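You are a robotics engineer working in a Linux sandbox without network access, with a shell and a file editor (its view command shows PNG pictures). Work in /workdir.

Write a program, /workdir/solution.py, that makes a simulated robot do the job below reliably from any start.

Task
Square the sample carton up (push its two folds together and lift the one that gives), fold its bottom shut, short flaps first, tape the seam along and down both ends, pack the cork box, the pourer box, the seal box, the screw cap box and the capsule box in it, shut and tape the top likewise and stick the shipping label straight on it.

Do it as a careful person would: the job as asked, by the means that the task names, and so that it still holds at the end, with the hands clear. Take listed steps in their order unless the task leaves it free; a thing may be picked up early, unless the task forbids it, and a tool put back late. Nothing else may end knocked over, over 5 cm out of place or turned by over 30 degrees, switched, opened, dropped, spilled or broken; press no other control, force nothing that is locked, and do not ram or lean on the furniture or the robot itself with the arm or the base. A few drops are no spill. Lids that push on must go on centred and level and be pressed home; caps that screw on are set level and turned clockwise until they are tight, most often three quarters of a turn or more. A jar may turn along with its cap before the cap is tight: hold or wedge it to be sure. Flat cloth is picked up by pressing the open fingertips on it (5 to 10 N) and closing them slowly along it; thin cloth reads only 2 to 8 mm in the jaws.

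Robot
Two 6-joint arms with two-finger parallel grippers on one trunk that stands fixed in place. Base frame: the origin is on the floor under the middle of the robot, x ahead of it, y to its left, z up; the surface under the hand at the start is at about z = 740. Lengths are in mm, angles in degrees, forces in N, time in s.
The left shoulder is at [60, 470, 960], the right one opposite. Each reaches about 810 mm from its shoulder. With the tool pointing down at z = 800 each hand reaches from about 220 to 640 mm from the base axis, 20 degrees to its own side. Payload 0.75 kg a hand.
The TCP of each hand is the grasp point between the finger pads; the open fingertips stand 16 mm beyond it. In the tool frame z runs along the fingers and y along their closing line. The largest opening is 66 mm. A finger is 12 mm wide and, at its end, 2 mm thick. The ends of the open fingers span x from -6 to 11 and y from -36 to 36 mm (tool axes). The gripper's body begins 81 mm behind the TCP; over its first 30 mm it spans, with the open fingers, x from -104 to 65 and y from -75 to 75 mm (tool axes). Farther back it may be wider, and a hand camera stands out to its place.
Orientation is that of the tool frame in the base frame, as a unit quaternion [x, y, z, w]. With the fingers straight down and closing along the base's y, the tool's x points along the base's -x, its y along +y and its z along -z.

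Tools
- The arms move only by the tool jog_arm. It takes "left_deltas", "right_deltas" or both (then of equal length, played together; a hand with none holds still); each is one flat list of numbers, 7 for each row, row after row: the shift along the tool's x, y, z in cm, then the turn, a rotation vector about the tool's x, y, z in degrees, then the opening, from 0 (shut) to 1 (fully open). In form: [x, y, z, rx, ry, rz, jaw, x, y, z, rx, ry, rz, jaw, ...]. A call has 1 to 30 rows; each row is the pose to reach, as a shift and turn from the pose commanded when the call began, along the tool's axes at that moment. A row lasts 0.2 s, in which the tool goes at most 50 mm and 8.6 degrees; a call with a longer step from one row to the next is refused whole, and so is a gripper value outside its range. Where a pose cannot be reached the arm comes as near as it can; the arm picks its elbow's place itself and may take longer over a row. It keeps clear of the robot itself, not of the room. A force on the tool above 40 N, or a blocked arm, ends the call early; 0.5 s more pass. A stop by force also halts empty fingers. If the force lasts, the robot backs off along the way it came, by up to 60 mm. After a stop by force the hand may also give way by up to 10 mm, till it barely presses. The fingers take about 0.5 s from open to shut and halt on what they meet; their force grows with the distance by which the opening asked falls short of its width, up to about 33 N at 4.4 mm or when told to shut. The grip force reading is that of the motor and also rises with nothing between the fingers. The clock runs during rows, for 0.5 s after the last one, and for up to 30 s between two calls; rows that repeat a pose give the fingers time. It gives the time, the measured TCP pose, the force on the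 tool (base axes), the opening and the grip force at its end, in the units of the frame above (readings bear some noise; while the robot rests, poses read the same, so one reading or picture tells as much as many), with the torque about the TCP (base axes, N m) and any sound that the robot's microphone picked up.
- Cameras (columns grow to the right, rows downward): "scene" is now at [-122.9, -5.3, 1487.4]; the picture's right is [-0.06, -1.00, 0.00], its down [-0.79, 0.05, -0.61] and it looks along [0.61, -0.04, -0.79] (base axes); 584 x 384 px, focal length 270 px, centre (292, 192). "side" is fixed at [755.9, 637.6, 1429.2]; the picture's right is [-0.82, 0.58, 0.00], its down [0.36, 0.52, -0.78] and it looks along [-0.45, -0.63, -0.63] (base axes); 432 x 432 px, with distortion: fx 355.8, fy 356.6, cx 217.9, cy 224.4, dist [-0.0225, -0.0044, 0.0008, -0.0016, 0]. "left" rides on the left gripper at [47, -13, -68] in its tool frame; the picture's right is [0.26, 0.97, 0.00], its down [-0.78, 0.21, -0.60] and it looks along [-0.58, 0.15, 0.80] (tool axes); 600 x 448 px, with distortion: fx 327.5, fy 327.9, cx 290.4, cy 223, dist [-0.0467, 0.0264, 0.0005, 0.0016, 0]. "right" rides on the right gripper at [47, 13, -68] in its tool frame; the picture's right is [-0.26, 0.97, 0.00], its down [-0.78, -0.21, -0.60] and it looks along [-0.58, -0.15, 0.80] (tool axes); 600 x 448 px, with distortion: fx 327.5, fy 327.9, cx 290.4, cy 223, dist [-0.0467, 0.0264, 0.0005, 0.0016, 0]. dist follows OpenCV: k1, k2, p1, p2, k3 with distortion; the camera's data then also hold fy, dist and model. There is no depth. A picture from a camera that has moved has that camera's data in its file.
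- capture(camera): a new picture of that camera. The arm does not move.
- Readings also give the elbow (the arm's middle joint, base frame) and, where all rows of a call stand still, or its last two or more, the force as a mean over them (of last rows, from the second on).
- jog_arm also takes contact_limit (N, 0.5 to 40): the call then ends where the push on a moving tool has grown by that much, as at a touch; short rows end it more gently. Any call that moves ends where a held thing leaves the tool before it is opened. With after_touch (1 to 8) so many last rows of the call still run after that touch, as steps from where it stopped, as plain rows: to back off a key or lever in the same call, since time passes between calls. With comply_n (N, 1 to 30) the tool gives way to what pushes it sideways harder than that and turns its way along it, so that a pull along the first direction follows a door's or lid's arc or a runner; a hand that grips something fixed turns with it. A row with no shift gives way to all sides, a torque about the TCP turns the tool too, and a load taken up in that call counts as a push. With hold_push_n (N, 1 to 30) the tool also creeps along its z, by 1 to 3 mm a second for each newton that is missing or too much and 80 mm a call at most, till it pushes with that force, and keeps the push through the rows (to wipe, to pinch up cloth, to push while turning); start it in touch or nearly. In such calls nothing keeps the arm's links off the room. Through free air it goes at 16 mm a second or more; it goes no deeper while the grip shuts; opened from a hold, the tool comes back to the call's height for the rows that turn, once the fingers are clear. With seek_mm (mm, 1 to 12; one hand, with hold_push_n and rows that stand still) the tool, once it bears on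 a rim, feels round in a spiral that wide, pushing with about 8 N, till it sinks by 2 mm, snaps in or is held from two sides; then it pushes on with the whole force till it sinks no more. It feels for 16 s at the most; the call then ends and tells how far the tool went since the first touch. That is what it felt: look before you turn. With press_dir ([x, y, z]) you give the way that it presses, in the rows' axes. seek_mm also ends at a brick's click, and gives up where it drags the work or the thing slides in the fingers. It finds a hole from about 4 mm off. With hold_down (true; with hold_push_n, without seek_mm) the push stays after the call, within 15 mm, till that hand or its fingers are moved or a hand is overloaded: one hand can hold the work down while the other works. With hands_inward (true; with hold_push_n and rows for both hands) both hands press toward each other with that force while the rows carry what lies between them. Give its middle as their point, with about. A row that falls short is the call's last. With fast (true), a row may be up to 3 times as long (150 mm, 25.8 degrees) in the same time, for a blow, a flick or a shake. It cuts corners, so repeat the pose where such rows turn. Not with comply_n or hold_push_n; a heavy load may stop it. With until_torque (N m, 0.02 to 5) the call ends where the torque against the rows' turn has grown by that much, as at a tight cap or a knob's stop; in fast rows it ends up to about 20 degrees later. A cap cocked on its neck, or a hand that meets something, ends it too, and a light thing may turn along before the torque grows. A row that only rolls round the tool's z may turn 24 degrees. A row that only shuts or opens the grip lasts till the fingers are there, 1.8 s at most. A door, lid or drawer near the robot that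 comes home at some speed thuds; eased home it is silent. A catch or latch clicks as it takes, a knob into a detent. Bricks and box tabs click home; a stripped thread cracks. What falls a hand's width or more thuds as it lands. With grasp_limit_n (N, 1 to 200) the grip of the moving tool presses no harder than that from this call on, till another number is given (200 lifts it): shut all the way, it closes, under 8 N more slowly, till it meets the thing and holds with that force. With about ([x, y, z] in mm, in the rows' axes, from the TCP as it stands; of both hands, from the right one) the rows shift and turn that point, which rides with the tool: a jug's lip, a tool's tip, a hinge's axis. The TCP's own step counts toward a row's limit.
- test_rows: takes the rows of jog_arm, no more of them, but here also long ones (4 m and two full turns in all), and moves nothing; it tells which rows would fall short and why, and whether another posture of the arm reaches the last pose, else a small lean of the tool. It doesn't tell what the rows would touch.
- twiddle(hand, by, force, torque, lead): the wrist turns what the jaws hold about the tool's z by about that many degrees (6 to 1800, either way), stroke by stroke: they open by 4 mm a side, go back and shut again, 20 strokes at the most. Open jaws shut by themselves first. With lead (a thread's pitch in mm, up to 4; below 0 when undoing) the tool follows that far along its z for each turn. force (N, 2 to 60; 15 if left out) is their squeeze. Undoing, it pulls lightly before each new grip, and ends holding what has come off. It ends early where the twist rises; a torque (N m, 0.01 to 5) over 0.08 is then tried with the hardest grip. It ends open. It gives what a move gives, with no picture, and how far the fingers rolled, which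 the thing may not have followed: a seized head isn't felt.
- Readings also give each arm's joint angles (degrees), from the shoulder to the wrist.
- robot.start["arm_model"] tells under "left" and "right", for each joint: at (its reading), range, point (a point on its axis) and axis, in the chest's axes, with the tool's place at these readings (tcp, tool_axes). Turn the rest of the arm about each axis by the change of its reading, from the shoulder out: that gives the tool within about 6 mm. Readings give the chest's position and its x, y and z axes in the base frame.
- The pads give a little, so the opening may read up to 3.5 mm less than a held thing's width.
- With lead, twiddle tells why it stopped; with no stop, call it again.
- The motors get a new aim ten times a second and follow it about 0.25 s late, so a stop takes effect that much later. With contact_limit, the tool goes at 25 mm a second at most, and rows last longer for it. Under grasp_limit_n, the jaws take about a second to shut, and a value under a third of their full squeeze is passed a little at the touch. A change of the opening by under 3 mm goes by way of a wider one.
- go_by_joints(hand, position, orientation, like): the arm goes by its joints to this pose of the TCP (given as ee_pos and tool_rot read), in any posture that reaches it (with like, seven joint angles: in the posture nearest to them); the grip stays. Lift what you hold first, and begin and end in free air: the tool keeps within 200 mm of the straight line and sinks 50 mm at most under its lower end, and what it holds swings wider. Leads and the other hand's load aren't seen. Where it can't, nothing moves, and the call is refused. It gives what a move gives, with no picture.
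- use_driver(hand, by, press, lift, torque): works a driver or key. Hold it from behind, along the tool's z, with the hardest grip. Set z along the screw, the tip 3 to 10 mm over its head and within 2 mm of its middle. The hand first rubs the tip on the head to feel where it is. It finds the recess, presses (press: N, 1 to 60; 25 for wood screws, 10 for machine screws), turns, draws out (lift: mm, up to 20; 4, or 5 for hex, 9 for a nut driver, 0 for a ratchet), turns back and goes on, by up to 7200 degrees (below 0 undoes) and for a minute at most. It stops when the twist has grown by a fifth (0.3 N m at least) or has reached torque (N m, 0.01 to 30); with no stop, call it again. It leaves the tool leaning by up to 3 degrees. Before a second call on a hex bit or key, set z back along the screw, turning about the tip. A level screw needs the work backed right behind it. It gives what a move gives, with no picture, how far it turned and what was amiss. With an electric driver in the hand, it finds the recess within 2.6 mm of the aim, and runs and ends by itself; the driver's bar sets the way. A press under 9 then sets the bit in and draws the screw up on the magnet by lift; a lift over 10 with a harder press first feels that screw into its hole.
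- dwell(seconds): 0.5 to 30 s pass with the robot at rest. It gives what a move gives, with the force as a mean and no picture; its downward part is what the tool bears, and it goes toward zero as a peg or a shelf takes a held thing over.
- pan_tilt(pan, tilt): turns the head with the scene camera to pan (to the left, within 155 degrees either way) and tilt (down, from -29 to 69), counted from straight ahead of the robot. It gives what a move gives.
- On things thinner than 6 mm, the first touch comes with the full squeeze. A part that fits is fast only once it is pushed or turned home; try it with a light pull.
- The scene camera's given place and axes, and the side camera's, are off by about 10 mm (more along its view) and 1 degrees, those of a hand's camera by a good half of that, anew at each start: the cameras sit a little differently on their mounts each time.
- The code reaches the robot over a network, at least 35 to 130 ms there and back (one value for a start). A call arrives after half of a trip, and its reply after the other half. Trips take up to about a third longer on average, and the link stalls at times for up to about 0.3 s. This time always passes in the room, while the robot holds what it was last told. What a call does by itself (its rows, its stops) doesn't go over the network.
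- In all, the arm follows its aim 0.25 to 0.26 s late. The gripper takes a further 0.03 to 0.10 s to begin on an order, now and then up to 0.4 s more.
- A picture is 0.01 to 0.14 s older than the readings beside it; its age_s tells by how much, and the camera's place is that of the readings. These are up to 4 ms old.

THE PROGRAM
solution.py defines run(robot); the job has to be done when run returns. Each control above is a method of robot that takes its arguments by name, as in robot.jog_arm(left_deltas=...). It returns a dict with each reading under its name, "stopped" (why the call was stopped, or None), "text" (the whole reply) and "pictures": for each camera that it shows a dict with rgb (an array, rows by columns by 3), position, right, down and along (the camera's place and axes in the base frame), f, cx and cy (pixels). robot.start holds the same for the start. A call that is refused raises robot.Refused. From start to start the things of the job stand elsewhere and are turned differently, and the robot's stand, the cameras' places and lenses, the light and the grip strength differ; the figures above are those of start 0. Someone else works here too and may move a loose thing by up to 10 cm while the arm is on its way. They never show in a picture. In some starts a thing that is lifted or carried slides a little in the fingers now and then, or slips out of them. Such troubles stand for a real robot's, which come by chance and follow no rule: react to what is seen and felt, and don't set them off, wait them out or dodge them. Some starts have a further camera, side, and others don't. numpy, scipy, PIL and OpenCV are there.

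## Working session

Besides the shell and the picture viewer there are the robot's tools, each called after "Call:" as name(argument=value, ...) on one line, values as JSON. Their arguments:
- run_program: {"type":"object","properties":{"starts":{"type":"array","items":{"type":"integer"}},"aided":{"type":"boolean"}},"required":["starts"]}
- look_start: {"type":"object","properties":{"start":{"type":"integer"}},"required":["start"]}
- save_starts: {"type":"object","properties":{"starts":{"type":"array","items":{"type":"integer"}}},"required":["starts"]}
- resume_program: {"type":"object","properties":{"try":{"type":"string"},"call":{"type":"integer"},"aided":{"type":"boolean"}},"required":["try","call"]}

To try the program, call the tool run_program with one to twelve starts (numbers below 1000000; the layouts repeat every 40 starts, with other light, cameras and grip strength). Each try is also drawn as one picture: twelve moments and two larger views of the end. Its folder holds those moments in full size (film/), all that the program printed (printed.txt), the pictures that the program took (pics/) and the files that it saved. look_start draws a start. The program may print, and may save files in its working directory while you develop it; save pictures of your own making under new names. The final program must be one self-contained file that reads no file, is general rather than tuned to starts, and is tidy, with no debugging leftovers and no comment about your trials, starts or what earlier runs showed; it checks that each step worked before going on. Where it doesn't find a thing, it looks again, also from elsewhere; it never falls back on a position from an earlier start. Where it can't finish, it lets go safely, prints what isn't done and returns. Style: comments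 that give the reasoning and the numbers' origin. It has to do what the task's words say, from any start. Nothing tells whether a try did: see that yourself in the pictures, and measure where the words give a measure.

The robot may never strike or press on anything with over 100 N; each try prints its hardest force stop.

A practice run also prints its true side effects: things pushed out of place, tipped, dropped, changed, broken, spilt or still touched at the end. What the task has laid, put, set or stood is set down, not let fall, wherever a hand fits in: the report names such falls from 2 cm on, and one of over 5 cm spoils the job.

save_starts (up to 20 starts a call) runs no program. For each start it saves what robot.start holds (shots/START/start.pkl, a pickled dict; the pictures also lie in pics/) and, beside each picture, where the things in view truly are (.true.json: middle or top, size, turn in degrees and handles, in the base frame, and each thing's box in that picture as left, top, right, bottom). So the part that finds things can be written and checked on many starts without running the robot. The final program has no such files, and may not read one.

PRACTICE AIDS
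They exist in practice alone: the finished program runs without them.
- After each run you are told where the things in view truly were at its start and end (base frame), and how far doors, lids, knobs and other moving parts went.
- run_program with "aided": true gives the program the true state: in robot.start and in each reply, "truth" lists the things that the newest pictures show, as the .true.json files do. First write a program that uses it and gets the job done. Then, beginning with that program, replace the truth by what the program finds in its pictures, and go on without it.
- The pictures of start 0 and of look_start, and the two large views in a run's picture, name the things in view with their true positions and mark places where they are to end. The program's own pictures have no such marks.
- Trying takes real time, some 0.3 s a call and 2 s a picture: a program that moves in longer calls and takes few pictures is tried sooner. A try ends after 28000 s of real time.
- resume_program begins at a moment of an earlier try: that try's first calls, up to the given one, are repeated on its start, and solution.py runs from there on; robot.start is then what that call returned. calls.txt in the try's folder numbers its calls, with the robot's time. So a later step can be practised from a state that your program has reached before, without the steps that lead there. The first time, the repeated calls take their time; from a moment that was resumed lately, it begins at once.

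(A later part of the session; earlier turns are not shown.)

```bash
cd /workdir && cat src/handle.py
```

```text
from flaps import *

# ---- Taping ----

def grip_on_gun(slant, at=-202, deep=7):
    """The TCP in the gun's frame: across the handle, `at` along it, the fingers at this slant to it."""
    return pose([at, -34, deep], ry(np.radians(90 - slant)))

def rocked(grip, rock):
    """The same once the gun has rocked by that angle about the fingers' axis."""
    return grip @ pose([0, 0, 0], yawed(-rock))

# The gun is too heavy in front for the jaws alone. It is taken with the fingers slanting forward; lifted, it tips in them until
# the handle's end lies against the hand camera's bracket, at a slant of 35 degrees, and there it sits firmly.
HUNG = np.array([35.5, -202, 7])
GUN_HUNG, GUN_WEIGHT, GUN_MIDDLE = grip_on_gun(*HUNG), 3.0, np.array([-141, -52, 0])
GunGrip = namedtuple("GunGrip", "slant askew")
# The roll, and the roller with the tape that runs to it.
GUN_PARTS = [Part((*CARDBOARD, "red", "yellow"), drum(-103, -61, 53.5, -24.5, 24.5)),
             Part(CARDBOARD, np.vstack([drum(0, 0, ROLLER, -24, 24), corners((-62, -60), (-30, -28), (-24, 24))]))]

def gun_over(C, u, z, lean, v=0):
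    """The gun with its roller at (u, v, z) of the carton, on its way toward -u; lean 0 is nose down, above 0 the handle trails."""
    a, b = -cosd(lean) * UP - sind(lean) * C.u, sind(lean) * UP - cosd(lean) * C.u
    return pose(C.at(u, v, z), np.column_stack([a, b, np.cross(a, b)]))

# face: the outward normal (u, v, z) of the face that the roller is on or near; stops: (u, z, lean, share of the full push).
Stage = namedtuple("Stage", "name face stops")
FAR_END, TOP, NEAR_END = np.array([1, 0, 0]), np.array([0, 0, 1]), np.array([-1, 0, 0])
# The tape takes from about 4.5 N on. On an end wall that push rocks the gun by some 8 degrees; on top the roller
# drags with about 1.5 N.
PUSH, ROCK, DRAG = 6.5, 8.0, 1.5

def tape_way():
    """One strip: up the far end wall, along the seam, down the near wall, where tipping the gun back and pulling cuts it.

    On the walls the gun leans as far as the arm allows, and on top so that the push passes through the grip. On a face the
    roller's middle is 14 mm from the card's. It catches on the carton's edges, so it goes round them through the air."""
    return [Stage("near", FAR_END, [(150, -60, 45, 0)]),
            Stage("near", FAR_END, [(143, -60, 45, 0)]),
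            Stage("touch", FAR_END, [(136, -60, 45, 0), (136, -60, 45, 1)]),
            *(Stage("roll", FAR_END, [(136, z, 45, 1)]) for z in (-38, -12)),
            Stage("over", FAR_END, [(136, 2, 45, 0.9), (134, 18, 37, 0.4), (118, 27, 18, 0), (98, 27, -6, 0)]),
            Stage("near", TOP, [(94, 19, -10, 0)]),
            Stage("roll", TOP, [(92, 14, -10, 0), (90, 14, -10, 1), (65, 14, -10, 1)]),
            *(Stage("roll", TOP, [(u, 14, -10, 1)]) for u in (20, -25, -72, -113)),
            Stage("round", NEAR_END, [(-117, 14, -14, 0), (-126, 22, -32, 0), (-144, 10, -50, 0), (-149, -14, -58, 0)]),
            Stage("near", NEAR_END, [(-142, -18, -58, 0)]),
            Stage("touch", NEAR_END, [(-136, -18, -58, 0), (-136, -18, -58, 1)]),
            *(Stage("roll", NEAR_END, [(-136, z, -58, 1)]) for z in (-45, -72)),
            Stage("cut", NEAR_END, [(-139, -72, -58, 0), (-148, -70, -38, 0), (-200, -60, -33, 0), (-230, -30, -28, 0)])]

def handle_of(x):
    """Where the handle of the gun at x lies."""
    return np.r_[apply(gun_frame(x), [-275, -34, 0])[:2], x[2]]

def over_handle(x, ahead, z, roll, tilt):
    """The jaws across the line of the handle at x, pointing down and by `tilt` toward the gun's nose."""
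    return pose(apply(on_table(x), [ahead, 0, z]), aimed(x[2], 90 - tilt, roll))

def steadying(C, u, azimuth, pitch, roll):
    """The left fingertips on a long flap, far enough from the seam for the gun (29 mm to either side) to pass."""
    return tip_at(C.at(u, 62, CARD / 2), aimed(C.yaw + azimuth, pitch, roll))

class Taper(Folder):
    def gun_way(self, G, grip, pivot=None):
        """The hand over its grip on the gun that lies at G: 60 mm up, down at it, and high enough for the hanging gun."""
        T = swung(G @ grip_on_gun(grip.slant), apply(G, grip_on_gun(grip.slant)[:3, 3] if pivot is None else pivot), UP, grip.askew)
        return [shifted(T, z * UP) for z in (60, 0, 110 + 3 * (grip.slant - 50))]

    def gun_grips(self, G, pivot=None):
        """The grips, and their rating. Where the gun points straight away from the shoulder, the forearm would have to roll past
        its stop; then the hand comes a little askew. Near the shoulder or the platform it comes more steeply."""
        def rate(grip, floor):
            way = self.gun_way(G, grip, pivot)
            if self.ease("right", way) < -40:
                return -50
            postures = [ik("right", T) - self.offset["right"] for T in way]
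            return min(*map(margin, postures), self.guard_gap("right", fk("right", postures[1]), hand_points(53)),
                       (np.linalg.norm(wrist("right", way[1])) - 190) / 2)

        return [GunGrip(slant, askew) for slant in (50, 56, 62, 68) for askew in (0, 4, -4, 8, -8, 12, -12)], rate

    def gun_grip(self, G, pivot=None):
        return self.choose("reach the tape gun", *self.gun_grips(G, pivot), 4)

    def take_gun(self):
        """Hold it lightly at first, so that it tips into its seat as it rises, and only then with full force."""
        h, frame = "right", lambda: gun_frame(self.where["gun"])
        if "gun" not in self.things:
            raise Stuck("the tape gun does not lie ready")
        plan = lambda: {h: self.gun_way(frame(), self.gun_grip(frame()))}
        self.approach(plan, {h: 0.8}, frame, lambda views: self.follow("gun", h, views))
        way = plan()[h]
        self.go(h, way[0])
        self.lead("the way to the gun", right=way[:2], step=12)
        self.grip(right=0.0, hold=5, opts=dict(grasp_limit_n=13))
        del self.things["gun"]
        self.hang_gun(HUNG)
        self.lead("the gun", right=way[2], step=10)
        self.grip(right=0.0, hold=3, opts=dict(grasp_limit_n=200))
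        self.check_gun()

    def check_gun(self):
        """The handle is 22 mm thick, and pries the jaws a little wider under load."""
        if not 17 < self.opening("right") < 30:
            raise Stuck("the tape gun is not in the jaws")

    def sight_gun(self, slide):
        """The tape has to lie within about 10 mm of the seam, and the gun may slide in the jaws (by about `slide` mm). The left
        camera looks along the seam at the roller and the roll, which tells how it sits. Returns whether they were seen."""
        view, T = self.view("left").behind([apply(B, cuboid(np.add(size, 3))) for B, size in self.carton.blocks()]), self.tcp("right")
        shape = lambda x: moved(T @ inv(rocked(grip_on_gun(*x[:3]), x[3])), GUN_PARTS)
        fit = refine([view], shape, [*self.hung, 0], np.array([4, slide, 3, 3.0]), (30, 12, 4, 2))
        self.note("gun in hand", fit.x.round(1), fit.support * 100)
        if fit.support > 0.35:
            self.hang_gun(fit.x[:3])
        return fit.support > 0.35

    def put_gun_back(self):
        """The way of taking it, backward: its nose lands first and the table takes the weight over."""
        h, grip = "right", self.gun_grip(gun_frame(self.gun_home), GUN_MIDDLE)
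        _, T, high = self.gun_way(gun_frame(self.gun_home), grip, GUN_MIDDLE)
        self.check_gun()
        if self.push[h].any() or self.clearance(h, self.goal[h], self.shape(h), self.room()) < 10:
            self.move(right=[Stop(push=FREE), shifted(self.want(h), 15 * np.sign((self.want(h)[:3, 3] - self.carton.T[:3, 3]) @ self.carton.u) * self.carton.u + 70 * UP)], step=10)
        self.go(h, shifted(high, -10 * UP), pace=0.8)
        self.lead("the table", right=shifted(T, 45 * UP), step=14)
        self.load[h] = (GUN_WEIGHT / 2, self.load[h][1])
        self.move(right=shifted(T, UP), step=8, hold=1)
        self.held[h], self.load[h], self.point[h] = np.zeros((0, 3)), None, FINGERTIP
        self.grip(right=0.7)
        self.lead("the gun", right=shifted(T, 60 * UP), step=15)
        G = T @ inv(grip_on_gun(grip.slant))
        self.put("gun", [*G[:2, 3], heading(G[:3, 0])])
        self.follow("gun", h, self.glance(h))

    def hub_shows(self):
        """Whether the gun whose handle was found lies on its steel plate, which would else hide most of the roll's red hub."""
        H = on_table(self.where["gun handle"])
        views = [self.peek("right", apply(H, [150, 0, 40]), (240, 400), [0.65 * UP]), self.view("scene")]
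        self.where["gun"] = np.r_[apply(H, [275, -34, 0])[:2], heading(H[:3, 0])]
        if self.spot("gun", views, 0.6) is None:
            return False
        hub = apply(on_table(self.where["gun"]), np.vstack([drum(-103, 61, radius, 54, 54) for radius in (12, 26)]))
        kinds = np.concatenate([view.kinds_at(hub) for view in views])
        self.note("hub", np.mean(kinds[kinds > 0] == KINDS.index("red")), None)
        return np.count_nonzero(kinds == KINDS.index("red")) > 0.75 * np.count_nonzero(kinds)

    def relay_gun(self, flip):
        """Held by the very end of its handle, the gun swings freely in the jaws. It is lifted till it hangs straight down and
        laid down in its place, nose first; if the hand rolls half round meanwhile, it comes to lie on its other side."""
        h, room, chosen = "right", self.room(["gun handle"]), {}
        lifting = lambda roll, tilt: [over_handle(self.where["gun handle"], 0, z, roll, t) for z, t in ((115, tilt), (27, tilt), (180, tilt / 2), (340, 0))]

        def laying(roll, ahead, high, low):
            # The hand goes back in an arc about the nose, until the gun is flat enough for its nose to slide forward.
            arc = ((150, 340, 0), (205, 315, high), (150, 285, high), (80, 255, high), (30, 205, (high + low) / 2), (0, 145, low), (0, 30, low), (0, 115, low))
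            return [over_handle(handle_of(self.gun_home), ahead + d, z, roll + 180 * flip, tilt) for d, z, tilt in arc]

        def plan():
            rate = lambda way, floor: self.rate(h, way, hand_points(66), room, floor)
            ups = {roll: best_of([lifting(roll, tilt) for tilt in (0, 20, -20, 35)], rate, 8) for roll in (0, 180)}
            downs = {roll: best_of([laying(roll, *style) for style in product((0, -50, 40, -100), (25, 40), (0, 15, -15))], rate, 8) for roll in (0, 180)}
            roll = self.choose("lay the tape gun back", (0, 180), lambda roll, floor: min(ups[roll][0], downs[roll][0]), 8)
            chosen["down"] = downs[roll][1]
            return {h: ups[roll][1]}

        up = self.approach(plan, {h: 1.0}, lambda: on_table(self.where["gun handle"]), lambda views: self.follow("gun handle", h, views))[h]
        self.lead("the way to the gun", right=up[:2], step=12)
        self.grip(right=0.0, hold=5, opts=dict(grasp_limit_n=20))
        self.check_gun()
        del self.things["gun handle"]
        self.load[h] = (GUN_WEIGHT, np.zeros(3))
        self.lead("the gun", right=up[2:], step=12)
        self.held[h] = lattice((-40, 40), (-85, 85), (30, 285), step=45)
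        self.go(h, chosen["down"][0], pace=0.5)
        self.held[h] = np.zeros((0, 3))
        self.lead("the gun", right=chosen["down"][1:3], step=12, deg=4)
        self.load[h] = (GUN_WEIGHT / 2, np.zeros(3))
        self.lead("the gun", right=chosen["down"][3:-1], step=10, deg=4)
        self.load[h] = None
        self.grip(right=1.0, opts=dict(grasp_limit_n=200))
        self.lead("the gun", right=chosen["down"][-1], step=15)
        self.put("gun handle", [*self.want(h)[:2, 3], self.gun_home[2]])

    def recover_gun(self):
        """Find the gun after it has slipped out of the jaws, and see that it lies as it has to for taking."""
        self.put("gun handle", handle_of(self.gun_home))
        for _ in range(4):
            self.seek("gun handle", "right")
            right_side_up = self.hub_shows()
            if right_side_up and best_of(*self.gun_grips(gun_frame(self.where["gun"])), 4)[0] > 0:
                del self.things["gun handle"]
                return
            self.things.pop("gun", None)
            self.relay_gun(flip=not right_side_up)
        raise Stuck("the tape gun does not come to lie on its plate")

    def hang_gun(self, x):
        """From now on the right hand's pushes act at the roller."""
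        self.hung, g = x, grip_on_gun(*x)
        self.gun, self.held["right"] = g, apply(inv(g), skin(GUN, 30))
        self.load["right"], self.point["right"] = (GUN_WEIGHT, apply(inv(g), [-110, -50, 0])), inv(g)[:3, 3]

    def pried(self):
        return self.opening("right") - self.handle_width

    def roll(self, face, stops):
        """Lead the roller through these stops; returns its lag behind the last, in the carton's axes. The pads are narrow, so
        on a wall the push rocks the gun about the fingers' axis, and the wrist rolls against that. The jaws tell by how much:
        4 degrees within the pads' give, and 2.9 more for each mm that they are pried apart. Its slant grows by a fifth of that."""
        C, R, (u, z, _, share) = self.carton, self.carton.T[:3, :3], stops[-1]
        hold = lambda share: rocked(grip_on_gun(*self.hung + [abs(face[0]) * share * self.rock / 5, 0, 0]), -face[0] * share * self.rock)
        push, v = -R @ (PUSH * face + [DRAG * face[2], 0, 0]), self.lanes[face[0]]
        self.lead("the tape", step=8, deg=5, right=[Stop(shifted(gun_over(C, *stop[:3], v), R @ self.bias) @ hold(stop[3]), stop[3] * push) for stop in stops],
                  left=[Stop(push=0.5 * PUSH * max(face[0], 0) * stop[3] * C.u - 10 * UP) for stop in stops])
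        self.rock = np.clip(4 + 2.9 * self.pried(), 5, 17) if share * face[0] else ROCK
        if u > -30 and z > 0:
            self.sight_gun(0.3)
        return [u, v, z] - apply(inv(C.T), (self.tcp("right") @ inv(hold(share)))[:3, 3])

    def run_stage(self, stage):
        """The loaded arm strays by a centimetre or more, so most of each stage's error goes into the next one's aim (`bias`).
        Toward the card it is the other way round: the push is as planned when the aim lies where the roller really is.
        A pressed roller is brought only slowly toward +v, since that drags the handle off the bracket."""
        stops, pressed = stage.stops, stage.stops[-1][3]
        held = np.abs(stage.face) * pressed
        for _ in range(4):
            lag = self.roll(stage.face, stops)
            self.watch(f"{stage.name} {stops[-1][0]} {stops[-1][1]} lag {lag.round()} bias {self.bias.round()}")
            slack, stops = (lag + self.bias) * held, stops[-1:]
            if stage.name == "over" and (self.pried() > 1.4 or lag[0] < -9):
                # It is still held at the carton's edge and has to go higher.
                self.bias = self.bias + [-5, 0, 10]
                continue
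            if np.linalg.norm(lag) > 30 and stage.name != "cut":
                break
            self.bias = self.bias + np.minimum(0.8 * lag, [30, 3 if pressed else 30, 30]) * (1 - held) - np.clip(slack, -8, 8)
            if stage.name != "touch" or np.linalg.norm(slack) < 3.5 or self.pried() > 3.5:
                return
        if stage.name != "touch":
            raise Stuck("the tape gun's roller is caught")

    def steady(self):
        """Once the tape holds the flaps, the left hand makes way for the gun and keeps the carton down from the side."""
        C, h = self.carton, "left"
        self.lead("the flap", left=[Stop(push=FREE), Stop(shifted(self.want(h), 25 * UP), jaw=0.0)], step=14)
        way = lambda o: [shifted(steadying(C, *o), z * UP) for z in (25, 3)]
        options = sorted(((-70, az, pitch, roll) for az in (-60, -50, -70) for pitch in (35, 45) for roll in (0, 180)),
                         key=lambda o: gap(way(o)[0], self.want(h))[1] > 120)
        above, on = way(self.choose("steady the carton", options, lambda o, floor: self.ease(h, way(o))))
        self.go(h, above)
        self.lead("the flap", left=[on, Stop(push=-10 * UP)], step=12)

    def tape(self, aside=0):
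        """The gun can only slip in its seat toward -v, and on the walls no camera sees that; so there it aims a little toward +v."""
        self.lanes = {1: 3 + aside, 0: 0, -1: 6 + aside}
        self.go("right", gun_over(self.carton, 125, 45, 20) @ self.gun, pace=0.8)
        if not self.sight_gun(6):
            raise Stuck("the tape gun hangs askew")
        self.lead("the tape gun", right=[gun_over(self.carton, *stop) @ self.gun for stop in ((165, 20, 35), (165, -45, 45))], step=20)
        self.bias, self.rock, self.handle_width = np.zeros(3), ROCK, self.opening("right")
        for stage in tape_way():
            if stage.stops[0][0] == -72:
                self.steady()
            self.run_stage(stage)

    def bare_stretches(self):
        """Look at the seam and both end walls; returns the names of those that show bare card where the tape belongs. The
        tape is 0.1 to 0.25 redder (log red/green) than the card beside it. On an end wall it must reach 40 mm down."""
        C, across = self.carton, np.r_[-8:9:4, -62:-44:4, 46:63:4]
        self.grip(left=1.0, right=1.0, hold=0)
        views = [self.peek(h, C.at(90 * SIDE[h], 0, -20), (250, 400), (SIDE[h] * C.u, UP)) for h in HANDS] + [self.view("scene")]
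        self.follow_carton(views, SPRUNG)
        C, bare = self.carton, []
        faces = {"seam": (UP, [(u, CARD / 2) for u in range(-110, 111, 10)]),
                 **{h + " end": (SIDE[h] * C.u, [(SIDE[h] * (LENGTH + CARD) / 2, z) for z in range(-12, -70, -7)]) for h in HANDS}}
        for name, (normal, stations) in faces.items():
            P, excess = np.array([[C.at(u, v, z) for v in across] for u, z in stations]), np.full(len(stations), -1.0)
            for view in views:
                col, row, inside = view.pixels(P)
                seen, redness = inside & (view.kind[row, col] > 0), view.redness[row, col]
                if unit(view.T[:3, 3] - P.mean((0, 1))) @ normal > 0.25:
                    for k in np.flatnonzero(seen[:, :5].all(1) & (seen[:, 5:].sum(1) > 4)):
                        excess[k] = max(excess[k], np.median(redness[k, :5]) - np.median(redness[k, 5:][seen[k, 5:]]))
            self.note("tape " + name, (100 * excess).astype(int).tolist(), None)
            if np.count_nonzero(np.abs(excess[:5 if "end" in name else None]) < 0.04) > 1:
                bare.append(name)
        return bare
```

```bash
cd /workdir && cat src/job.py && cat dev/dbg4.py
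```

```text
from label import *

# ---- The job ----

def near(x, y, yaw, xs, ys, yaws):
    """Places around this one, the nearest first."""
    steps = sorted(product(xs, ys, yaws), key=lambda d: np.hypot(d[0], d[1]) + 3 * abs(d[2]))
    return [np.add([x, y, yaw], d) for d in steps]

def low_points(poses, opening):
    """Where the hand comes low enough to meet a box (40 mm high)."""
    P = np.vstack([apply(T, hand_points(opening)) for T in poses])
    return P[P[:, 2] < TABLE + 55]

def swept(C, carry, step, margin=0):
    """The points through which the carton passes in a carry."""
    shell = apply(inv(middle(C)), skin([(T, np.add(size, 2 * margin)) for T, size in C.blocks()], step))
    return np.vstack([apply(M, shell) for M in carry.frames])

class Job(Labeller):
    def fixtures(self):
        """The things that have to stay where they are. The boxes can be set aside, so the plans leave them out."""
        return Blocks([block for name in ("gun", "label", "leaflet") for block in self.things[name]])

    def rate_taping(self, x, floor):
        """Here the carton is taped both ways up, and its top flaps are folded."""
        C, room = Carton(*x, BOTTOM_UP), self.room(["flat carton", "carton", "gun", *BOXES])
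        value = min(self.fixtures().distance(skin(C.blocks(), 40)) - 15, self.inside_table(C.at(-LENGTH / 2, -WIDTH / 2, 0)) / 5 + 14)
        gun, upright = np.vstack([hand_points(22), apply(inv(GUN_HUNG), skin(GUN, 40))]), Carton(*x, UPRIGHT)
        ways = [[gun_over(D, *stop[:3]) @ GUN_HUNG for stage in tape_way() for stop in stage.stops] for D in (C, upright)]
        checks = [lambda way=way: self.rate("right", way, gun, room, floor) + 6 for way in ways] + [lambda: self.rate("left", poses_of(pressing_way(C)), hand_points(66), room, floor)]
        checks += [lambda h=h: self.best_flap_style(upright, h, room)[0] for h in HANDS]
        return least(value, floor, checks + [lambda: self.rate_carries([(upright, shifting(upright, upright))], 99, floor) + 4])

    def rate_carries(self, carries, value, floor):
        room = self.room(["flat carton", "carton", *BOXES])
        checks = [lambda c=c: self.fixtures().distance(swept(*c, 40)) - 10 for c in carries]
        return least(value, floor, checks + [lambda c=c, h=h: best_of(*self.carry_options(h, *c, room))[0] for c in carries for h in HANDS])

    def to_taping(self, C):
        return shifting(C, self.taping)

    def rate_folding(self, x, floor):
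        """Here its bottom flaps are folded, and later it is turned over."""
        C, room = Carton(*x, BOTTOM_UP, SPRUNG), self.room(["flat carton", "carton", *BOXES])
        value = least(self.inside_table(C.at(0, -WIDTH / 2, 0)), floor, [lambda h=h: self.best_flap_style(C, h, room)[0] for h in HANDS])
        taped = C.folded(*SHUT)
        value = min(value, self.fixtures().distance(swept(taped, overturning(taped, Carton(*x, UPRIGHT)), 40)) - 8)
        return self.rate_carries([(C, self.to_taping(C))], value, floor)

    def packing_carries(self, x):
        """x: the packing place, and whether the carton goes there while it is turned over or only afterwards."""
        taped, packing = self.folding.folded(*SHUT), Carton(*x[:3], UPRIGHT)
        landing = packing if x[3] else packing.placed(x[0], self.folding.y, self.folding.yaw)
        return [(taped, overturning(taped, landing)), (packing, self.to_taping(packing))] + [(landing, shifting(landing, packing))] * (not x[3])

    def rate_packing(self, x, floor):
        """The left hand reaches the far slots if the carton's middle is within about 600 mm of its shoulder."""
        C = Carton(*x[:3], UPRIGHT)
        return self.rate_carries(self.packing_carries(x), min(self.inside_table(C.at(0, -40, 0)), (612 - np.hypot(*(x[:2] - SHOULDER["left"][:2]))) / 3), floor)

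    def lay_out(self):
        """Choose where the carton is taped, folded and packed, and gather the points near the table that it and the left hand
        will pass. Each search begins where, by the arms' kinematics, that step has the most reserve on an empty table."""
        self.taping = Carton(*self.choose("tape the carton", near(370, -190, -49, range(-15, 46, 15), range(-20, 41, 10), range(-6, 7, 3)), self.rate_taping, 10), BOTTOM_UP)
        self.folding = Carton(*self.choose("fold the carton", near(360, -130, -90, range(-30, 61, 15), range(-30, 31, 15), (-5, 0, 5)), self.rate_folding, 10), BOTTOM_UP)
        places = near(355, -40, -77, range(-45, 46, 15), range(-30, 46, 15), (-8, 0, 8))
        x = self.choose("pack the carton", [np.r_[place, direct] for direct in (1, 0) for place in places], self.rate_packing, 5)
        self.packing, self.landing = Carton(*x[:3], UPRIGHT), self.packing_carries(x)[0][1].result
        room, points = self.room(["flat carton", *BOXES]), []
        for C, carry in [(self.folding, self.to_taping(self.folding)), *self.packing_carries(x)]:
            P, style = swept(C, carry, 25, 15), best_of(*self.carry_options("left", C, carry, room))[1]
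            points += [P[P[:, 2] < TABLE + 50], low_points(poses_of(carry_way("left", carry, *style)), 66)]
        self.keep_out = self.later = np.vstack(points)
        self.gun_home, self.gape = self.where["gun"], 2.0

    def make_room(self):
        """Set the boxes aside that are in the way, and drag the flat carton to where both hands can work on it."""
        x, reserve = self.flat_place()
        for _ in range(4):
            now, room = self.where["flat carton"], self.room(["flat carton", *BOXES])
            if travel(now, x) < 4 or self.rate_flat(now, -99) > max(reserve - 5, 0):
                x = now
            F, footprints = on_table(x), [skin(bulk("flat carton", y), 25) for y in np.linspace(now, x, 5)]
            ways = [(fold_way(F, "left", self.best_fold(F, "left", room)[1]), 0), (poses_of(raise_way(F, self.folding, "left", self.best_raise(F, "left", room)[1])), 66)]
            self.keep_out = np.vstack([self.later, *footprints, *(low_points(*way) for way in ways)])
            self.clear()
            if x is now:
                return
            self.drag(x)

    def look_round(self):
        """See what has been moved meanwhile."""
        views = [self.view("scene")]
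        for name in ("gun", "label", *BOXES):
            if name in self.things or name in BOXES and name in self.where:
                self.spot(name, views, 0.6)
        if self.carton:
            self.follow_carton(views, *[SPRUNG] * (self.carton.flaps == SHUT))
        else:
            (self.follow_lying if self.gape > 10 else self.follow_flat)(views)
        for name in set(BOXES) & set(self.where) - set(self.things):
            self.retrieve(name)

    def withdraw(self):
        """Set a box that is still in the jaws down where it was taken, let go of all else and park the arms."""
        for h, (name, way) in list(self.holding.items()):
            with suppress(Stuck):
                self.release(h, name, [shifted(T, 2 * UP) for T in way[::-1]])
                self.put(name, self.where[name])
        self.holding.clear()
        self.let_go()
        self.park()

    def persist(self, step, tries=3):
        """Do a step; where it gets stuck, let go, see how things lie now and begin it again."""
        for left in reversed(range(tries)):
            try:
                return step()
            except Stuck as trouble:
                if not left:
                    raise
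                self.note("trouble", trouble, None)
                print(f"Trying again, as {trouble}.")
                self.withdraw()
                self.look_round()

    def try_to(self, step):
        """Like persist, for a step without which the job may still go on."""
        try:
            self.persist(step, 2)
        except Stuck as trouble:
            print(f"Going on, although {trouble}.")
            self.withdraw()

    def square(self):
        def once():
            while self.gape < 30:
                height = next(heights, None)
                if not height:
                    raise Stuck("the flat carton does not open")
                self.make_room()
                self.open_up(height)
            self.stand_up()

        # The right fold's notch lies about 10 mm over the table; further tries go a little above and below that.
        heights = iter((10.5, 10.5, 11, 10, 11.5, 10.5, 9.5, 12))
        self.persist(once, 5)
        self.keep_out = self.later

    def move_carton(self, make):
        def once():
            self.clear()
            self.carry(make)

        self.look_round()
        self.persist(once)

    def close_bottom(self):
        self.persist(lambda: self.shut_flaps(self.folding), 2)
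        self.move_carton(self.to_taping)

    def close_top(self):
        self.move_carton(self.to_taping)
        self.persist(lambda: self.shut_flaps(self.taping), 2)

    def seal(self):
        """Tape the upper seam, again if the pictures show a bare stretch, and see that the gun ends where it lay."""
        def once():
            if "gun" not in self.things:
                self.try_to(self.recover_gun)
            if self.carton.flaps == SHUT and not self.bare_stretches():
                return
            if travel([self.carton.x, self.carton.y, self.carton.yaw], [self.taping.x, self.taping.y, self.taping.yaw]) > 35:
                self.carry(self.to_taping)
            self.press_shut()
            with ExitStack() as afterwards:
                afterwards.callback(self.lift_left)
                self.spot_carton([self.peek("right", self.carton.at(60, 0, -30), (260, 400)), self.view("scene")])
                self.take_gun()
                afterwards.callback(self.put_gun_back)
                self.tape(next(asides))
            self.follow_carton(self.glance(*HANDS), SPRUNG)
            bare = self.bare_stretches()
            if bare:
                raise Stuck("the tape does not take on the " + " and the ".join(bare))

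        def tidy_up():
            if "gun" not in self.things:
                self.recover_gun()
            if travel(self.where["gun"], self.gun_home) > 40:
                self.take_gun()
                self.put_gun_back()

        asides = iter((0, 4, -6, 8, 0))
        self.persist(once, 5)
        self.try_to(tidy_up)

    def turn_over(self):
        """At the taping place the left wrist would flip in the turn, so the carton first goes back to the folding place."""
        self.move_carton(lambda C: shifting(C, self.folding))
        self.move_carton(lambda C: (overturning if C.rim == BOTTOM_UP else shifting)(C, self.landing))
        if self.landing.y != self.packing.y:
            self.move_carton(lambda C: shifting(C, self.packing))

    def fill(self):
        def once():
            if not all(self.slot_plan(name, self.carton)[2] for name in BOXES if name in self.where):
                self.carry(lambda C: shifting(C, self.packing))
            self.park("right")
            for name in BOXES:
                if name in self.where:
                    self.pack(name)

        self.persist(once, 6)

    def label(self):
        """Try again as long as the label has stayed on its feeder."""
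        def once():
            self.stick_label(self.take_label())
            self.park("left")
            return self.label_turn()

        for _ in range(3):
            self.look_round()
            turned = self.persist(once)
            self.park()
            if turned is not None or self.spot("label", [self.view("scene")], 0.6) is None:
                break
        if turned is None or abs(turned) > 8:
            raise Stuck("the label is not on the carton" if turned is None else f"the label lies {turned:.0f} degrees askew")

def run(robot):
    job = Job(robot)
    steps = [("find the things", job.survey), ("plan the work", job.lay_out), ("square the carton up", job.square), ("fold its bottom shut", job.close_bottom),
             ("tape the bottom", job.seal), ("turn the carton over", job.turn_over), ("pack the boxes", job.fill), ("shut the top", job.close_top),
             ("tape the top", job.seal), ("stick the label on", job.label)]
    for k, (_, step) in enumerate(steps):
        try:
            step()
        except Stuck as trouble:
            with suppress(Stuck):
                job.withdraw()
            print(f"Stopped, as {trouble}. Not done: " + ", ".join(what for what, _ in steps[k:]) + ".")
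            return
    print("The carton is packed, taped and labelled.")
"""stage runner with checkpoints and truth logging"""
import sys; sys.path[:0]=['/workdir/src','/workdir/dev']
import os; os.environ['OMP_NUM_THREADS']=os.environ['OPENBLAS_NUM_THREADS']='1'
from dbg3 import *
from job import *
import traceback
cv2.setNumThreads(1)
STAGES=['survey','lay_out','square','close_bottom','seal','turn_over','fill','close_top','seal','label']
def truth_line(truth):
    try:
        C,F,th=true_carton(truth)
        return f"c{F[:3,3].round().astype(int).tolist()} yaw {C.yaw:.1f} tilt {np.degrees(np.arccos(min(1,abs(F[2,1])))):.1f} th {th:.1f} {np.round(C.flaps).astype(int).tolist()}"
    except Exception as e: return 'no truth'
class L(Logged,Job):
    watching=()
    def watch(s,tag):
        line=' '.join(f"{h[0]}F{force_at(s,h).round(1).tolist()}{(apply(s.tcp(h),s.point[h])-apply(s.want(h),s.point[h])).round().astype(int).tolist()}".replace(' ','') for h in HANDS)
        if s.stage_name in s.watching or 'all' in s.watching:
            s.view('scene'); line+=' '+truth_line(s.truth)+s.true_roller()
        log(s.calls,'  watch',tag,line)
    def nothing(s): pass
    def true_roller(s):
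        g=[t for t in s.truth or [] if 'gun' in t['name']]
        if not g or not len(s.held['right']): return ''
        c,hd=np.array(g[0]['centre']),np.array(g[0]['handles'][0]); G=s.tcp('right')@inv(s.gun)
        R=Rot.align_vectors([unit(c-hd),G[:3,1]],[unit([92.,-18,0]),[0,1,0]],weights=[100,1])[0].as_matrix()
        return f" roller {apply(inv(s.carton.T),c-R@[-141.5,-52,0]).round().astype(int).tolist()} op {s.opening('right')}"
    def fit_carton(s,views,*a):
        f=Job.fit_carton(s,views,*a)
        if s.truth: log(s.calls,'   true',truth_line(s.truth))
        return f
def stages(robot,first=0,last=99,ck=None,cls=L,watching=(),todo=None):
    A=load(cls,robot,ck) if ck else cls(robot)
    A.watching=watching
    for i,name in enumerate(STAGES):
        if not first<=i<=last: continue
        A.stage_name=name; log(A.calls,'=====',i,name,'t',A.last['t'],'cpu',round(time.process_time()))
        try: getattr(A,name)()
        except Exception as e:
            log(traceback.format_exc()); print('FAILED',name,repr(e)); break
        save(A,f's{i}')
    return A
```

```bash
cd /workdir && cat src/shapes.py src/look.py tmp/k8.py
```

```text
from sight import *

# ---- The things ----

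CARDBOARD = ("card", "tape")
# Height of the lying carton's lower folds, which hinge on the inside of the card.
HINGE = 3.7

def lying_blocks(angle):
    """The carton lying on a long wall, from that wall's middle, with its short walls at this angle (2 when flat). Inside it
    is 240 by 170. Each side makes two blocks: the wall, and a narrower, longer one for its flaps."""
    A, B, side = np.array([-120, 0, HINGE]), np.array([120, 0, HINGE]), 170 * np.array([cosd(angle), 0, sind(angle)])
    blocks = []
    for p, q, height in ((A, B, LONG_WALL), (B, B + side, SHORT_WALL), (B + side, A + side, LONG_WALL), (A + side, A, SHORT_WALL)):
        T = pose((p + q) / 2, ry(-np.arctan2(q[2] - p[2], q[0] - p[0]))) @ pose([0, 0, -2.1])
        blocks += [(T, [np.linalg.norm(q - p) + more, height + flaps, CARD]) for more, flaps in ((1.2, 0), (-5.2, 2 * FLAP))]
    return blocks

def cardboard(blocks):
    return [Part(CARDBOARD, apply(T, cuboid(size))) for T, size in blocks]

def drum(x, y, radius, low, high):
    return np.array([[x + radius * cosd(a), y + radius * sind(a), z] for a in range(0, 360, 15) for z in (low, high)])

def ground(*patches):
    """Bare table that has to show beside a thing."""
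    return [Part(("table",), corners(xs, ys, (0, 1))) for xs, ys in patches]

BOXES = {"cork": (90, 50, 38), "pourer": (100, 48, 40), "seal": (70, 45, 34), "screw cap": (92, 50, 36), "capsule": (85, 42, 40)}
BOX_COLOURS = {"cork": ("red",), "pourer": ("blue",), "seal": ("green",), "screw cap": ("yellow",), "capsule": ("white", "grey")}
LABEL = (114.0, 76.0)

# parts: what is seen of it; area and yaws: the part of the table where it is first looked for; around: what has to show
# beside it, which tells the three white things apart. The label lies 75 mm up on its feeder; of the leaflet, which leans
# back on a stand, only the lower edge is used; of the gun, the roll and the handle. The handle alone, counted from 20 mm
# before its end, is all that shows alike on whichever side the gun lies.
Thing = namedtuple("Thing", "parts area yaws around", defaults=((),))
THINGS = {
    "flat carton": Thing(cardboard(lying_blocks(2)), ((200, 640), (-400, 120)), np.arange(-150, -29, 4)),
    "leaflet": Thing([Part(("white", "grey", *CARDBOARD), np.array([[x, y, z] for x, z in ((0, 0), (32, 60), (35, 66)) for y in (-210, 210)]), loose=(4, 5))],
                     ((520, 820), (-470, -80)), np.arange(-32, 33, 4), ground(((-40, -8), (-210, 210)), ((-20, 60), (225, 260)), ((-20, 60), (-260, -225)))),
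    "label": Thing([Part(("white",), cuboid((*LABEL, 0.2)) + [0, 0, 75])], ((400, 780), (-150, 380)), np.arange(-78, 79, 6),
                   [Part(("dark", "grey"), corners(xs, ys, (70, 75))) for xs, ys in (((62, 84), (-55, 55)), ((-30, 80), (43, 58)), ((-30, 80), (-58, -43)))]),
    "gun": Thing([Part(("red", "yellow", *CARDBOARD), drum(-103, 61, 53.5, 5, 54)), Part(("red",), corners((-295, -163), (23, 45), (15, 43)))],
                 ((250, 850), (-850, -150)), np.arange(0, 360, 5)),
    "gun handle": Thing([Part(("red",), corners((-20, 112), (-12, 12), (17, 45)))], ((170, 750), (-900, -50)), np.arange(0, 360, 6),
                        [Part(("red", "yellow", *CARDBOARD), corners((140, 200), (-35, 35), (10, 45))),
                         *ground(((-70, -45), (-25, 25)), ((-20, 70), (50, 65)), ((-20, 70), (-65, -50)))]),
    **{name: Thing([Part(BOX_COLOURS[name], cuboid(size) + [0, 0, size[2] / 2])], ((150, 760), (-330, 500)), np.arange(0, 180, 10),
                   ground(((-size[0], size[0]), (-size[0], size[0]))) * (name == "capsule")) for name, size in BOXES.items()}}

def gun_frame(x):
    """The gun lies on its side, 58 mm thick."""
    return on_table(x, 29) @ pose([0, 0, 0], np.diag([1, -1, -1]))

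def bulk(name, x):
    """The blocks that a thing at (x, y, yaw) fills."""
    T = on_table(x)
    if name in BOXES:
        return [(on_table(x, BOXES[name][2] / 2), BOXES[name])]
    if name == "gun":
        return [(gun_frame(x) @ B, size) for B, size in GUN]
    if name == "gun handle":
        return [(T @ pose([46, 0, 25]), [132, 30, 50]), (T @ pose([205, 0, 50]), [190, 160, 100])]
    if name == "label":
        return [(T @ pose([26, 0, 37.5]), [120, 122, 75]), (T @ pose([0, 0, 73]), [*LABEL, 4])]
    if name == "leaflet":
        return [(T @ pose([0, 0, 0], ry(np.radians(26))) @ pose([45, 0, 152]), [94, 426, 304])]
    return [(T @ pose([85, 0, 7]), [412, 273, 14])]
from plan import *
from shapes import *
from scipy.spatial import ConvexHull

# ---- Looking round ----

# Swung outward, the arms leave the scene camera a free view of the table.
PARKED = {"left": np.radians([35, -25, 100, 0, 75, 0]), "right": np.radians([-35, -25, 100, 0, 75, 0])}
# The platform's top, which hides part of the table. It is taken 40 mm too wide, as the cameras are that far off at first.
PLATFORM = lattice((0, 190), (-700, 700), (833, 836), step=25)

def stated(picture):
    """The camera's pose as the robot gives it."""
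    return pose(picture["position"], np.column_stack([picture[key] for key in ("right", "down", "along")]))

def nudge(x):
    return pose(x[:3], Rot.from_rotvec(x[3:], degrees=True).as_matrix())

def ball(P, radius):
    """The points, each grown to a ball."""
    return (np.asarray(P)[:, None] + radius * np.vstack([np.eye(3), -np.eye(3), 0.58 * cuboid((2, 2, 2))])).reshape(-1, 3)

def travel(a, b):
    """How far apart two places (x, y, yaw) are, in mm at about 60 mm from their middle."""
    return np.hypot(a[0] - b[0], a[1] - b[1]) + abs(wrap(a[2] - b[2], 180))

class Looker(Mover):
    """Keeps the things' places (`where`, and `carton` once it stands) up to date from pictures."""
    def __init__(self, robot):
        super().__init__(robot)
        self.casts, self.where, self.carton = {}, {}, None
        self.askew = np.eye(4)  # the scene camera's true pose in its stated one
        self.mount = {h: inv(self.tcp(h)) @ stated(self.call("capture", camera=h)["pictures"][h]) for h in HANDS}

    def put(self, name, x):
        self.where[name], self.things[name] = np.array(x, float), bulk(name, x)

    def place(self, C):
        self.carton, self.things["carton"] = C, C.blocks()

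    def blockers(self, camera):
        """The robot's parts, generously grown, that may stand in this camera's view."""
        clusters = [PLATFORM]
        for h in HANDS:
            T, joints, _ = fk(h, self.joints(h), True)
            finger = ball(FINGER + [0, self.opening(h) / 2, 0], 4 if h == camera else 9)
            clusters += [apply(T, finger), apply(T, finger * [1, -1, 1])]
            if h != camera:
                clusters += [apply(T, ball(PALM, 12)), ball(joints[2:4], 62), ball(joints[1:3], 62), ball([joints[0] - 110 * UP], 110)]
        return clusters

    def view(self, camera):
        picture = self.call("capture", camera=camera)["pictures"][camera]
        T = self.tcp(camera) @ self.mount[camera] if camera in HANDS else stated(picture) @ self.askew
        view = View(picture, T, self.blockers(camera), self.casts, camera)
        view.joints = self.joints(camera) if camera in HANDS else None
        self.keep(view, picture)
        return view

    def keep(self, view, picture):
        pass

    def eyeing(self, h, target, azimuth, pitch, distance, roll):
        """The posture in which this hand's camera looks at the target, if the arm can take it with room to spare."""
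        R = aimed(heading(target - SHOULDER[h]) + azimuth, pitch, roll - 90)
        T = pose(target - distance * R[:, 2], R) @ inv(self.mount[h])
        return ik(h, T) if self.ease(h, [T]) > 12 else None

    def outlooks(self, h, target, distances, gap_, count, faces=()):
        """Postures, drawn at random, from which the hand's camera sees the target while the arm stays `gap_` from all things."""
        rng, room, shape, pool = np.random.default_rng(self.calls), self.room(), self.shape(h), []
        for azimuth, pitch, distance, roll in rng.uniform([-75, 28, distances[0], -180], [75, 88, distances[1], 180], (4000, 4)):
            if any(aimed(heading(target - SHOULDER[h]) + azimuth, pitch)[:, 2] @ normal > -0.5 for normal in faces):
                continue
            q = self.eyeing(h, np.asarray(target, float), azimuth, pitch, distance, roll)
            if q is not None and self.clearance(h, q, shape, room) > gap_ and self.apart(h, q, shape) > gap_ + 20:
                pool.append(q)
            if len(pool) == count:
                break
        if not pool:
            raise Stuck(f"the {h} hand's camera cannot get a view of {np.round(target)}")
        return pool

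    def peek(self, h, target, distances=(230, 380), faces=()):
        """A view of the target from a posture near the present one; faces with these normals are to show."""
        self.go(h, min(self.outlooks(h, target, distances, 45, 40, faces), key=lambda q: np.abs(q - self.goal[h]).max()))
        return self.view(h)

    def tour(self, h, target, count):
        """Views of the target from postures as unlike each other as may be, taken in an order that keeps the ways short."""
        pool = self.outlooks(h, target, (240, 480), 65, 120)
        unlike = cdist(*[np.multiply(pool, [2, 2, 2, 1, 1.5, 0.7])] * 2)
        chosen, views = [unlike.sum(0).argmax()], []
        while len(chosen) < count:
            chosen.append(unlike[chosen].min(0).argmax())
        while chosen:
            chosen.sort(key=lambda k: -np.abs(pool[k] - self.goal[h]).max())
            self.go(h, pool[chosen.pop()])
            views.append(self.view(h))
        return views

    def park(self, *hands):
        for h in hands or HANDS:
            if np.abs(self.goal[h] - PARKED[h]).max() > 0.2:
                self.go(h, PARKED[h], jaw=1.0)

    def aim_head(self, target):
        eye = np.subtract(target, self.robot.start["pictures"]["scene"]["position"])
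        self.call("pan_tilt", pan=float(heading(eye)), tilt=float(min(68, np.degrees(np.arctan2(-eye[2], np.hypot(*eye[:2]))))))

    def calibrate(self, views):
        """Fit the arms' and cameras' errors so that all views agree on the flat carton's outline; returns whether they do."""
        # The unknowns and their likely sizes, from the robot's description: the carton's place, the scene camera's shift and
        # turn, and for each arm its six joints' offsets, its base's shift, and its camera's shift and turn.
        arm = [2, 0.5, 0.5, 4, 1.5, 1, 4, 4, 4, 4, 6, 0.5, 0.5, 0.5]
        part = {"left": slice(9, 23), "right": slice(23, 37)}
        given, rough = [view.T for view in views], self.where["flat carton"]

        def camera(view, T, x):
            if view.camera not in HANDS:
                return T @ nudge(x[3:9])
            e = x[part[view.camera]]
            return shifted(fk(view.camera, view.joints + np.radians(e[:6])), [*e[6:8], 0]) @ self.mount[view.camera] @ nudge(e[8:])

        fit = refine(views, lambda x: moved(on_table(rough + x[:3]), THINGS["flat carton"].parts), np.zeros(37),
                     np.array([60, 60, 10, 10, 10, 20, 1, 1, 1] + 2 * arm), (70, 35, 14, 5, 2.5), lambda x: [camera(*pair, x) for pair in zip(views, given)])
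        self.note("calibration", np.round(fit.x[[9, 12, 13, 19, 23, 26, 27, 33]], 1), fit.support * 100)
        if fit.support < 0.8:
            return False
        self.askew = self.askew @ nudge(fit.x[3:9])
        for h in HANDS:
            e = fit.x[part[h]]
            self.recalibrate(h, self.offset[h] + np.radians(e[:6]), SHOULDER[h] - RATED_SHOULDER[h] + [*e[6:8], 0])
            self.mount[h] = self.mount[h] @ nudge(e[8:])
        self.put("flat carton", rough + fit.x[:3])
        return True

    def uncluttered(self, view, name):
        """The view without what may be taken for this thing, or stands in front of it."""
        P = np.r_[self.where[name][:2], TABLE + 20] if name in self.where else None
        nearer = lambda blocks: P is None or Blocks(blocks).distance(np.linspace(view.T[:3, 3], P, 40)) < 50
        alike = {"capsule": ("label", "leaflet"), "label": ("leaflet", "capsule"), "gun": ("leaflet",), "gun handle": ("leaflet", "cork")}.get(name, ())
        return view.behind([apply(T, cuboid(np.add(size, 6))) for other, blocks in self.things.items() for T, size in blocks
                            if other in alike or other == "carton" and nearer(blocks)])

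    def spot(self, name, views, sure=0.5):
        """Bring the thing's place up to date from these views; returns how far off it was, or None if they don't show it.
        If its place is in sight and it isn't there, it is looked for within 140 mm: things get moved by up to 100."""
        thing, old = THINGS[name], self.where.get(name)
        views = [self.uncluttered(view, name) for view in views]
        fit = old is not None and refine(views, lambda x: moved(on_table(x), thing.parts), old, np.array([15, 15, 15.0]))
        in_sight = lambda view: np.mean(view.kinds_at(apply(on_table(old), np.vstack([part.corners for part in thing.parts]))) > 0) > 0.4
        if not fit or fit.support < 0.7 and any(map(in_sight, views)):
            area = thing.area if old is None else old[:2, None] + [-140, 140]
            fit = max([f for f in (fit, find(views, thing.parts, area, thing.yaws, around=thing.around)) if f], key=lambda f: f.support, default=None)
        self.note("spot " + name, fit and np.round(fit.x), fit and fit.support * 100)
        # Less of the outline will do where it only confirms the place.
        if not fit or fit.support < (0.6 * sure if old is not None and travel(old, fit.x) < 6 else sure):
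            return None
        if old is None:
            self.put(name, fit.x)
            return np.inf
        self.put(name, [*fit.x[:2], old[2] + wrap(fit.x[2] - old[2], 360 if "gun" in name else 180)])
        return travel(old, fit.x)

    def fit_carton(self, views, blocks, guesses, leeway):
        """Fit a carton made of blocks(x[3:]) at the place x[:3], from each guess in turn; failing these, up to 140 mm around."""
        shape, first, best = lambda x: moved(on_table(x), cardboard(blocks(x[3:]))), np.array(guesses[0], float), Fit(None, -1)

        def starts():
            yield from guesses
            for place in candidates(views, cardboard(blocks(first[3:])), first[:2, None] + [-140, 140], first[2] + np.arange(-45, 46, 5), 2):
                yield np.r_[place, first[3:]]

        for x in starts():
            best = max(best, refine(views, shape, x, np.array([15, 15, 10, *leeway]), (25, 10, 5, 2.5)), key=lambda fit: fit.support)
            if best.support > 0.72:
                break
        self.note("carton", np.round(best.x, 1), best.support * 100)
        return best

    def standing_fit(self, views, flaps):
        """With no flap folded the tube is limp and may have sheared back by some 20 degrees."""
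        C = self.carton
        limp = C.rim == BOTTOM_UP and not any(flaps)
        guesses = [[C.x, C.y, C.yaw + more, C.skew + more, *flaps] for more in (0, 10, 20)[:1 + 2 * limp]]
        return self.fit_carton(views, lambda x: [(shifted(T, -TABLE * UP), size) for T, size in Carton(0, 0, 0, C.rim, x[1:], x[0]).blocks()],
                               guesses, [8 if limp else 1, 5, 5, 5, 5])

    def spot_carton(self, views, *other_flaps):
        """Bring the standing carton's place up to date; its flaps may also stand in one of these other ways, which the long
        ones tell best. Returns how far off it was, or None."""
        C = self.carton
        fit = max((self.standing_fit(views, flaps) for flaps in (C.flaps, *other_flaps)), key=lambda fit: fit.support)
        flaps = min((C.flaps, *other_flaps), key=lambda flaps: np.abs(fit.x[4:] - flaps) @ [0.3, 0.3, 1, 1])
        off = travel([C.x, C.y, C.yaw], fit.x) + abs(C.yaw - fit.x[2])
        if fit.support < (0.4 if off < 12 else 0.5):
            return None
        self.place(C.folded(*flaps).placed(*fit.x[:4]))
        return off

    def glance(self, *hands):
        return [self.view(camera) for camera in ("scene", *hands)]

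    def seek(self, name, h):
        """Find a thing with the scene camera and this hand's, from other places if need be."""
        (x0, x1), (y0, y1) = THINGS[name].area
        rng, known = np.random.default_rng(0), self.where.pop(name, None)
        for k in range(6):
            target = known[:2] if k < 2 and known is not None else rng.uniform([max(x0, 280), max(y0, -100 if h == "left" else -700)], [min(x1, 560), min(y1, 380)])
            if self.spot(name, [self.peek(h, [*target, TABLE + 20], (280, 460)), self.view("scene")]) is not None:
                return
        if known is not None:
            self.where[name] = known
        raise Stuck(f"the {name} is nowhere to be seen")

    def map_table(self, views):
        """The table's outline: the hull of the largest patch that shows its colour."""
        cell, low = 8.0, np.array([120.0, -900.0])
        grid = low + cell * np.moveaxis(np.indices((100, 185)), 0, -1)
        kinds = np.array([view.kinds_at(np.dstack([grid, np.full(grid.shape[:2], TABLE)])) for view in views])
        blue = (kinds == KINDS.index("table")).sum(0) > np.isin(kinds, [KINDS.index(kind) for kind in ("dark", "grey")]).sum(0)
        _, patches, stats, _ = cv2.connectedComponentsWithStats(cv2.morphologyEx(blue.astype(np.uint8), cv2.MORPH_OPEN, np.ones((3, 3))))
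        areas = stats[:, cv2.CC_STAT_AREA]
        self.rims = ConvexHull(grid[(patches > 0) & (areas[patches] > 0.1 * areas[1:].max())]).equations

    def inside_table(self, P):
        """How far the outermost of these points is from the table's edge."""
        return -(np.atleast_2d(P)[:, :2] @ self.rims[:, :2].T + self.rims[:, 2]).max()

    def survey(self):
        """Calibrate on ten views from each hand, then find all things. Until then the arms keep above a layer 80 mm thick on
        the table, and at first also out of the far corner, where the tall leaflet stands."""
        self.things = {"unseen": [(pose([820, -290, 870]), [500, 700, 280]), (pose([500, -100, 770]), [700, 1400, 100])]}
        self.aim_head([440, -130, TABLE])
        self.park()
        for attempt in range(3):
            views = [self.view("scene")]
            if None in [self.spot(name, views, 0.2) for name in ("flat carton", "leaflet")]:
                self.aim_head([440, (-330, 70, -130)[attempt], TABLE])
                continue
            self.things["unseen"] = self.things["unseen"][-1:]
            for h in HANDS:
                views += self.tour(h, apply(on_table(self.where["flat carton"]), [85 - 70 * (h == "left"), 0, 0]), 10)
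                self.park(h)
            if self.calibrate(views):
                break
        else:
            raise Stuck("the cameras do not agree on the carton")
        views = [self.peek("left", [x, 220, TABLE], (330, 460)) for x in (300, 480)]
        self.park("left")
        views.append(self.view("scene"))
        self.map_table(views)
        for name in ("flat carton", "leaflet", "label", "gun", *BOXES):
            if self.spot(name, views[-1:] if name in ("gun", "leaflet") else views) is None:
                self.seek(name, "right" if name in ("gun", "leaflet", "flat carton") else "left")
        del self.things["unseen"]
import sys; sys.path[:0]=['/workdir/dev']
from off import *
import job
ld=lambda i,run='096_start110':pickle.load(open(f'/workdir/runs/{run}/view_{i:03d}.pkl','rb'))
A=looker([ld(0)]); th=THINGS['gun handle']
for ids in ([154],[156],[165,166],[167,168],[169,170],[171,172],[179,180],[189,190],[195],[218]):
    V=[]
    for i in ids:
        l=ld(i); V.append(A.uncluttered(replay(A,l,True),'gun handle'))
    tr=[(np.round(t['handles']),t['yaw']) for t in l['truth'] if 'gun' in t['name']]
    t0=time.time(); f=find(V,th.parts,th.area,th.yaws,around=th.around)
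    print(ids,[v.camera for v in V],tr,f and (f.x.round(),round(f.support,2),apply(on_table(f.x),[46,0,0]).round()),round(time.time()-t0,1))
```

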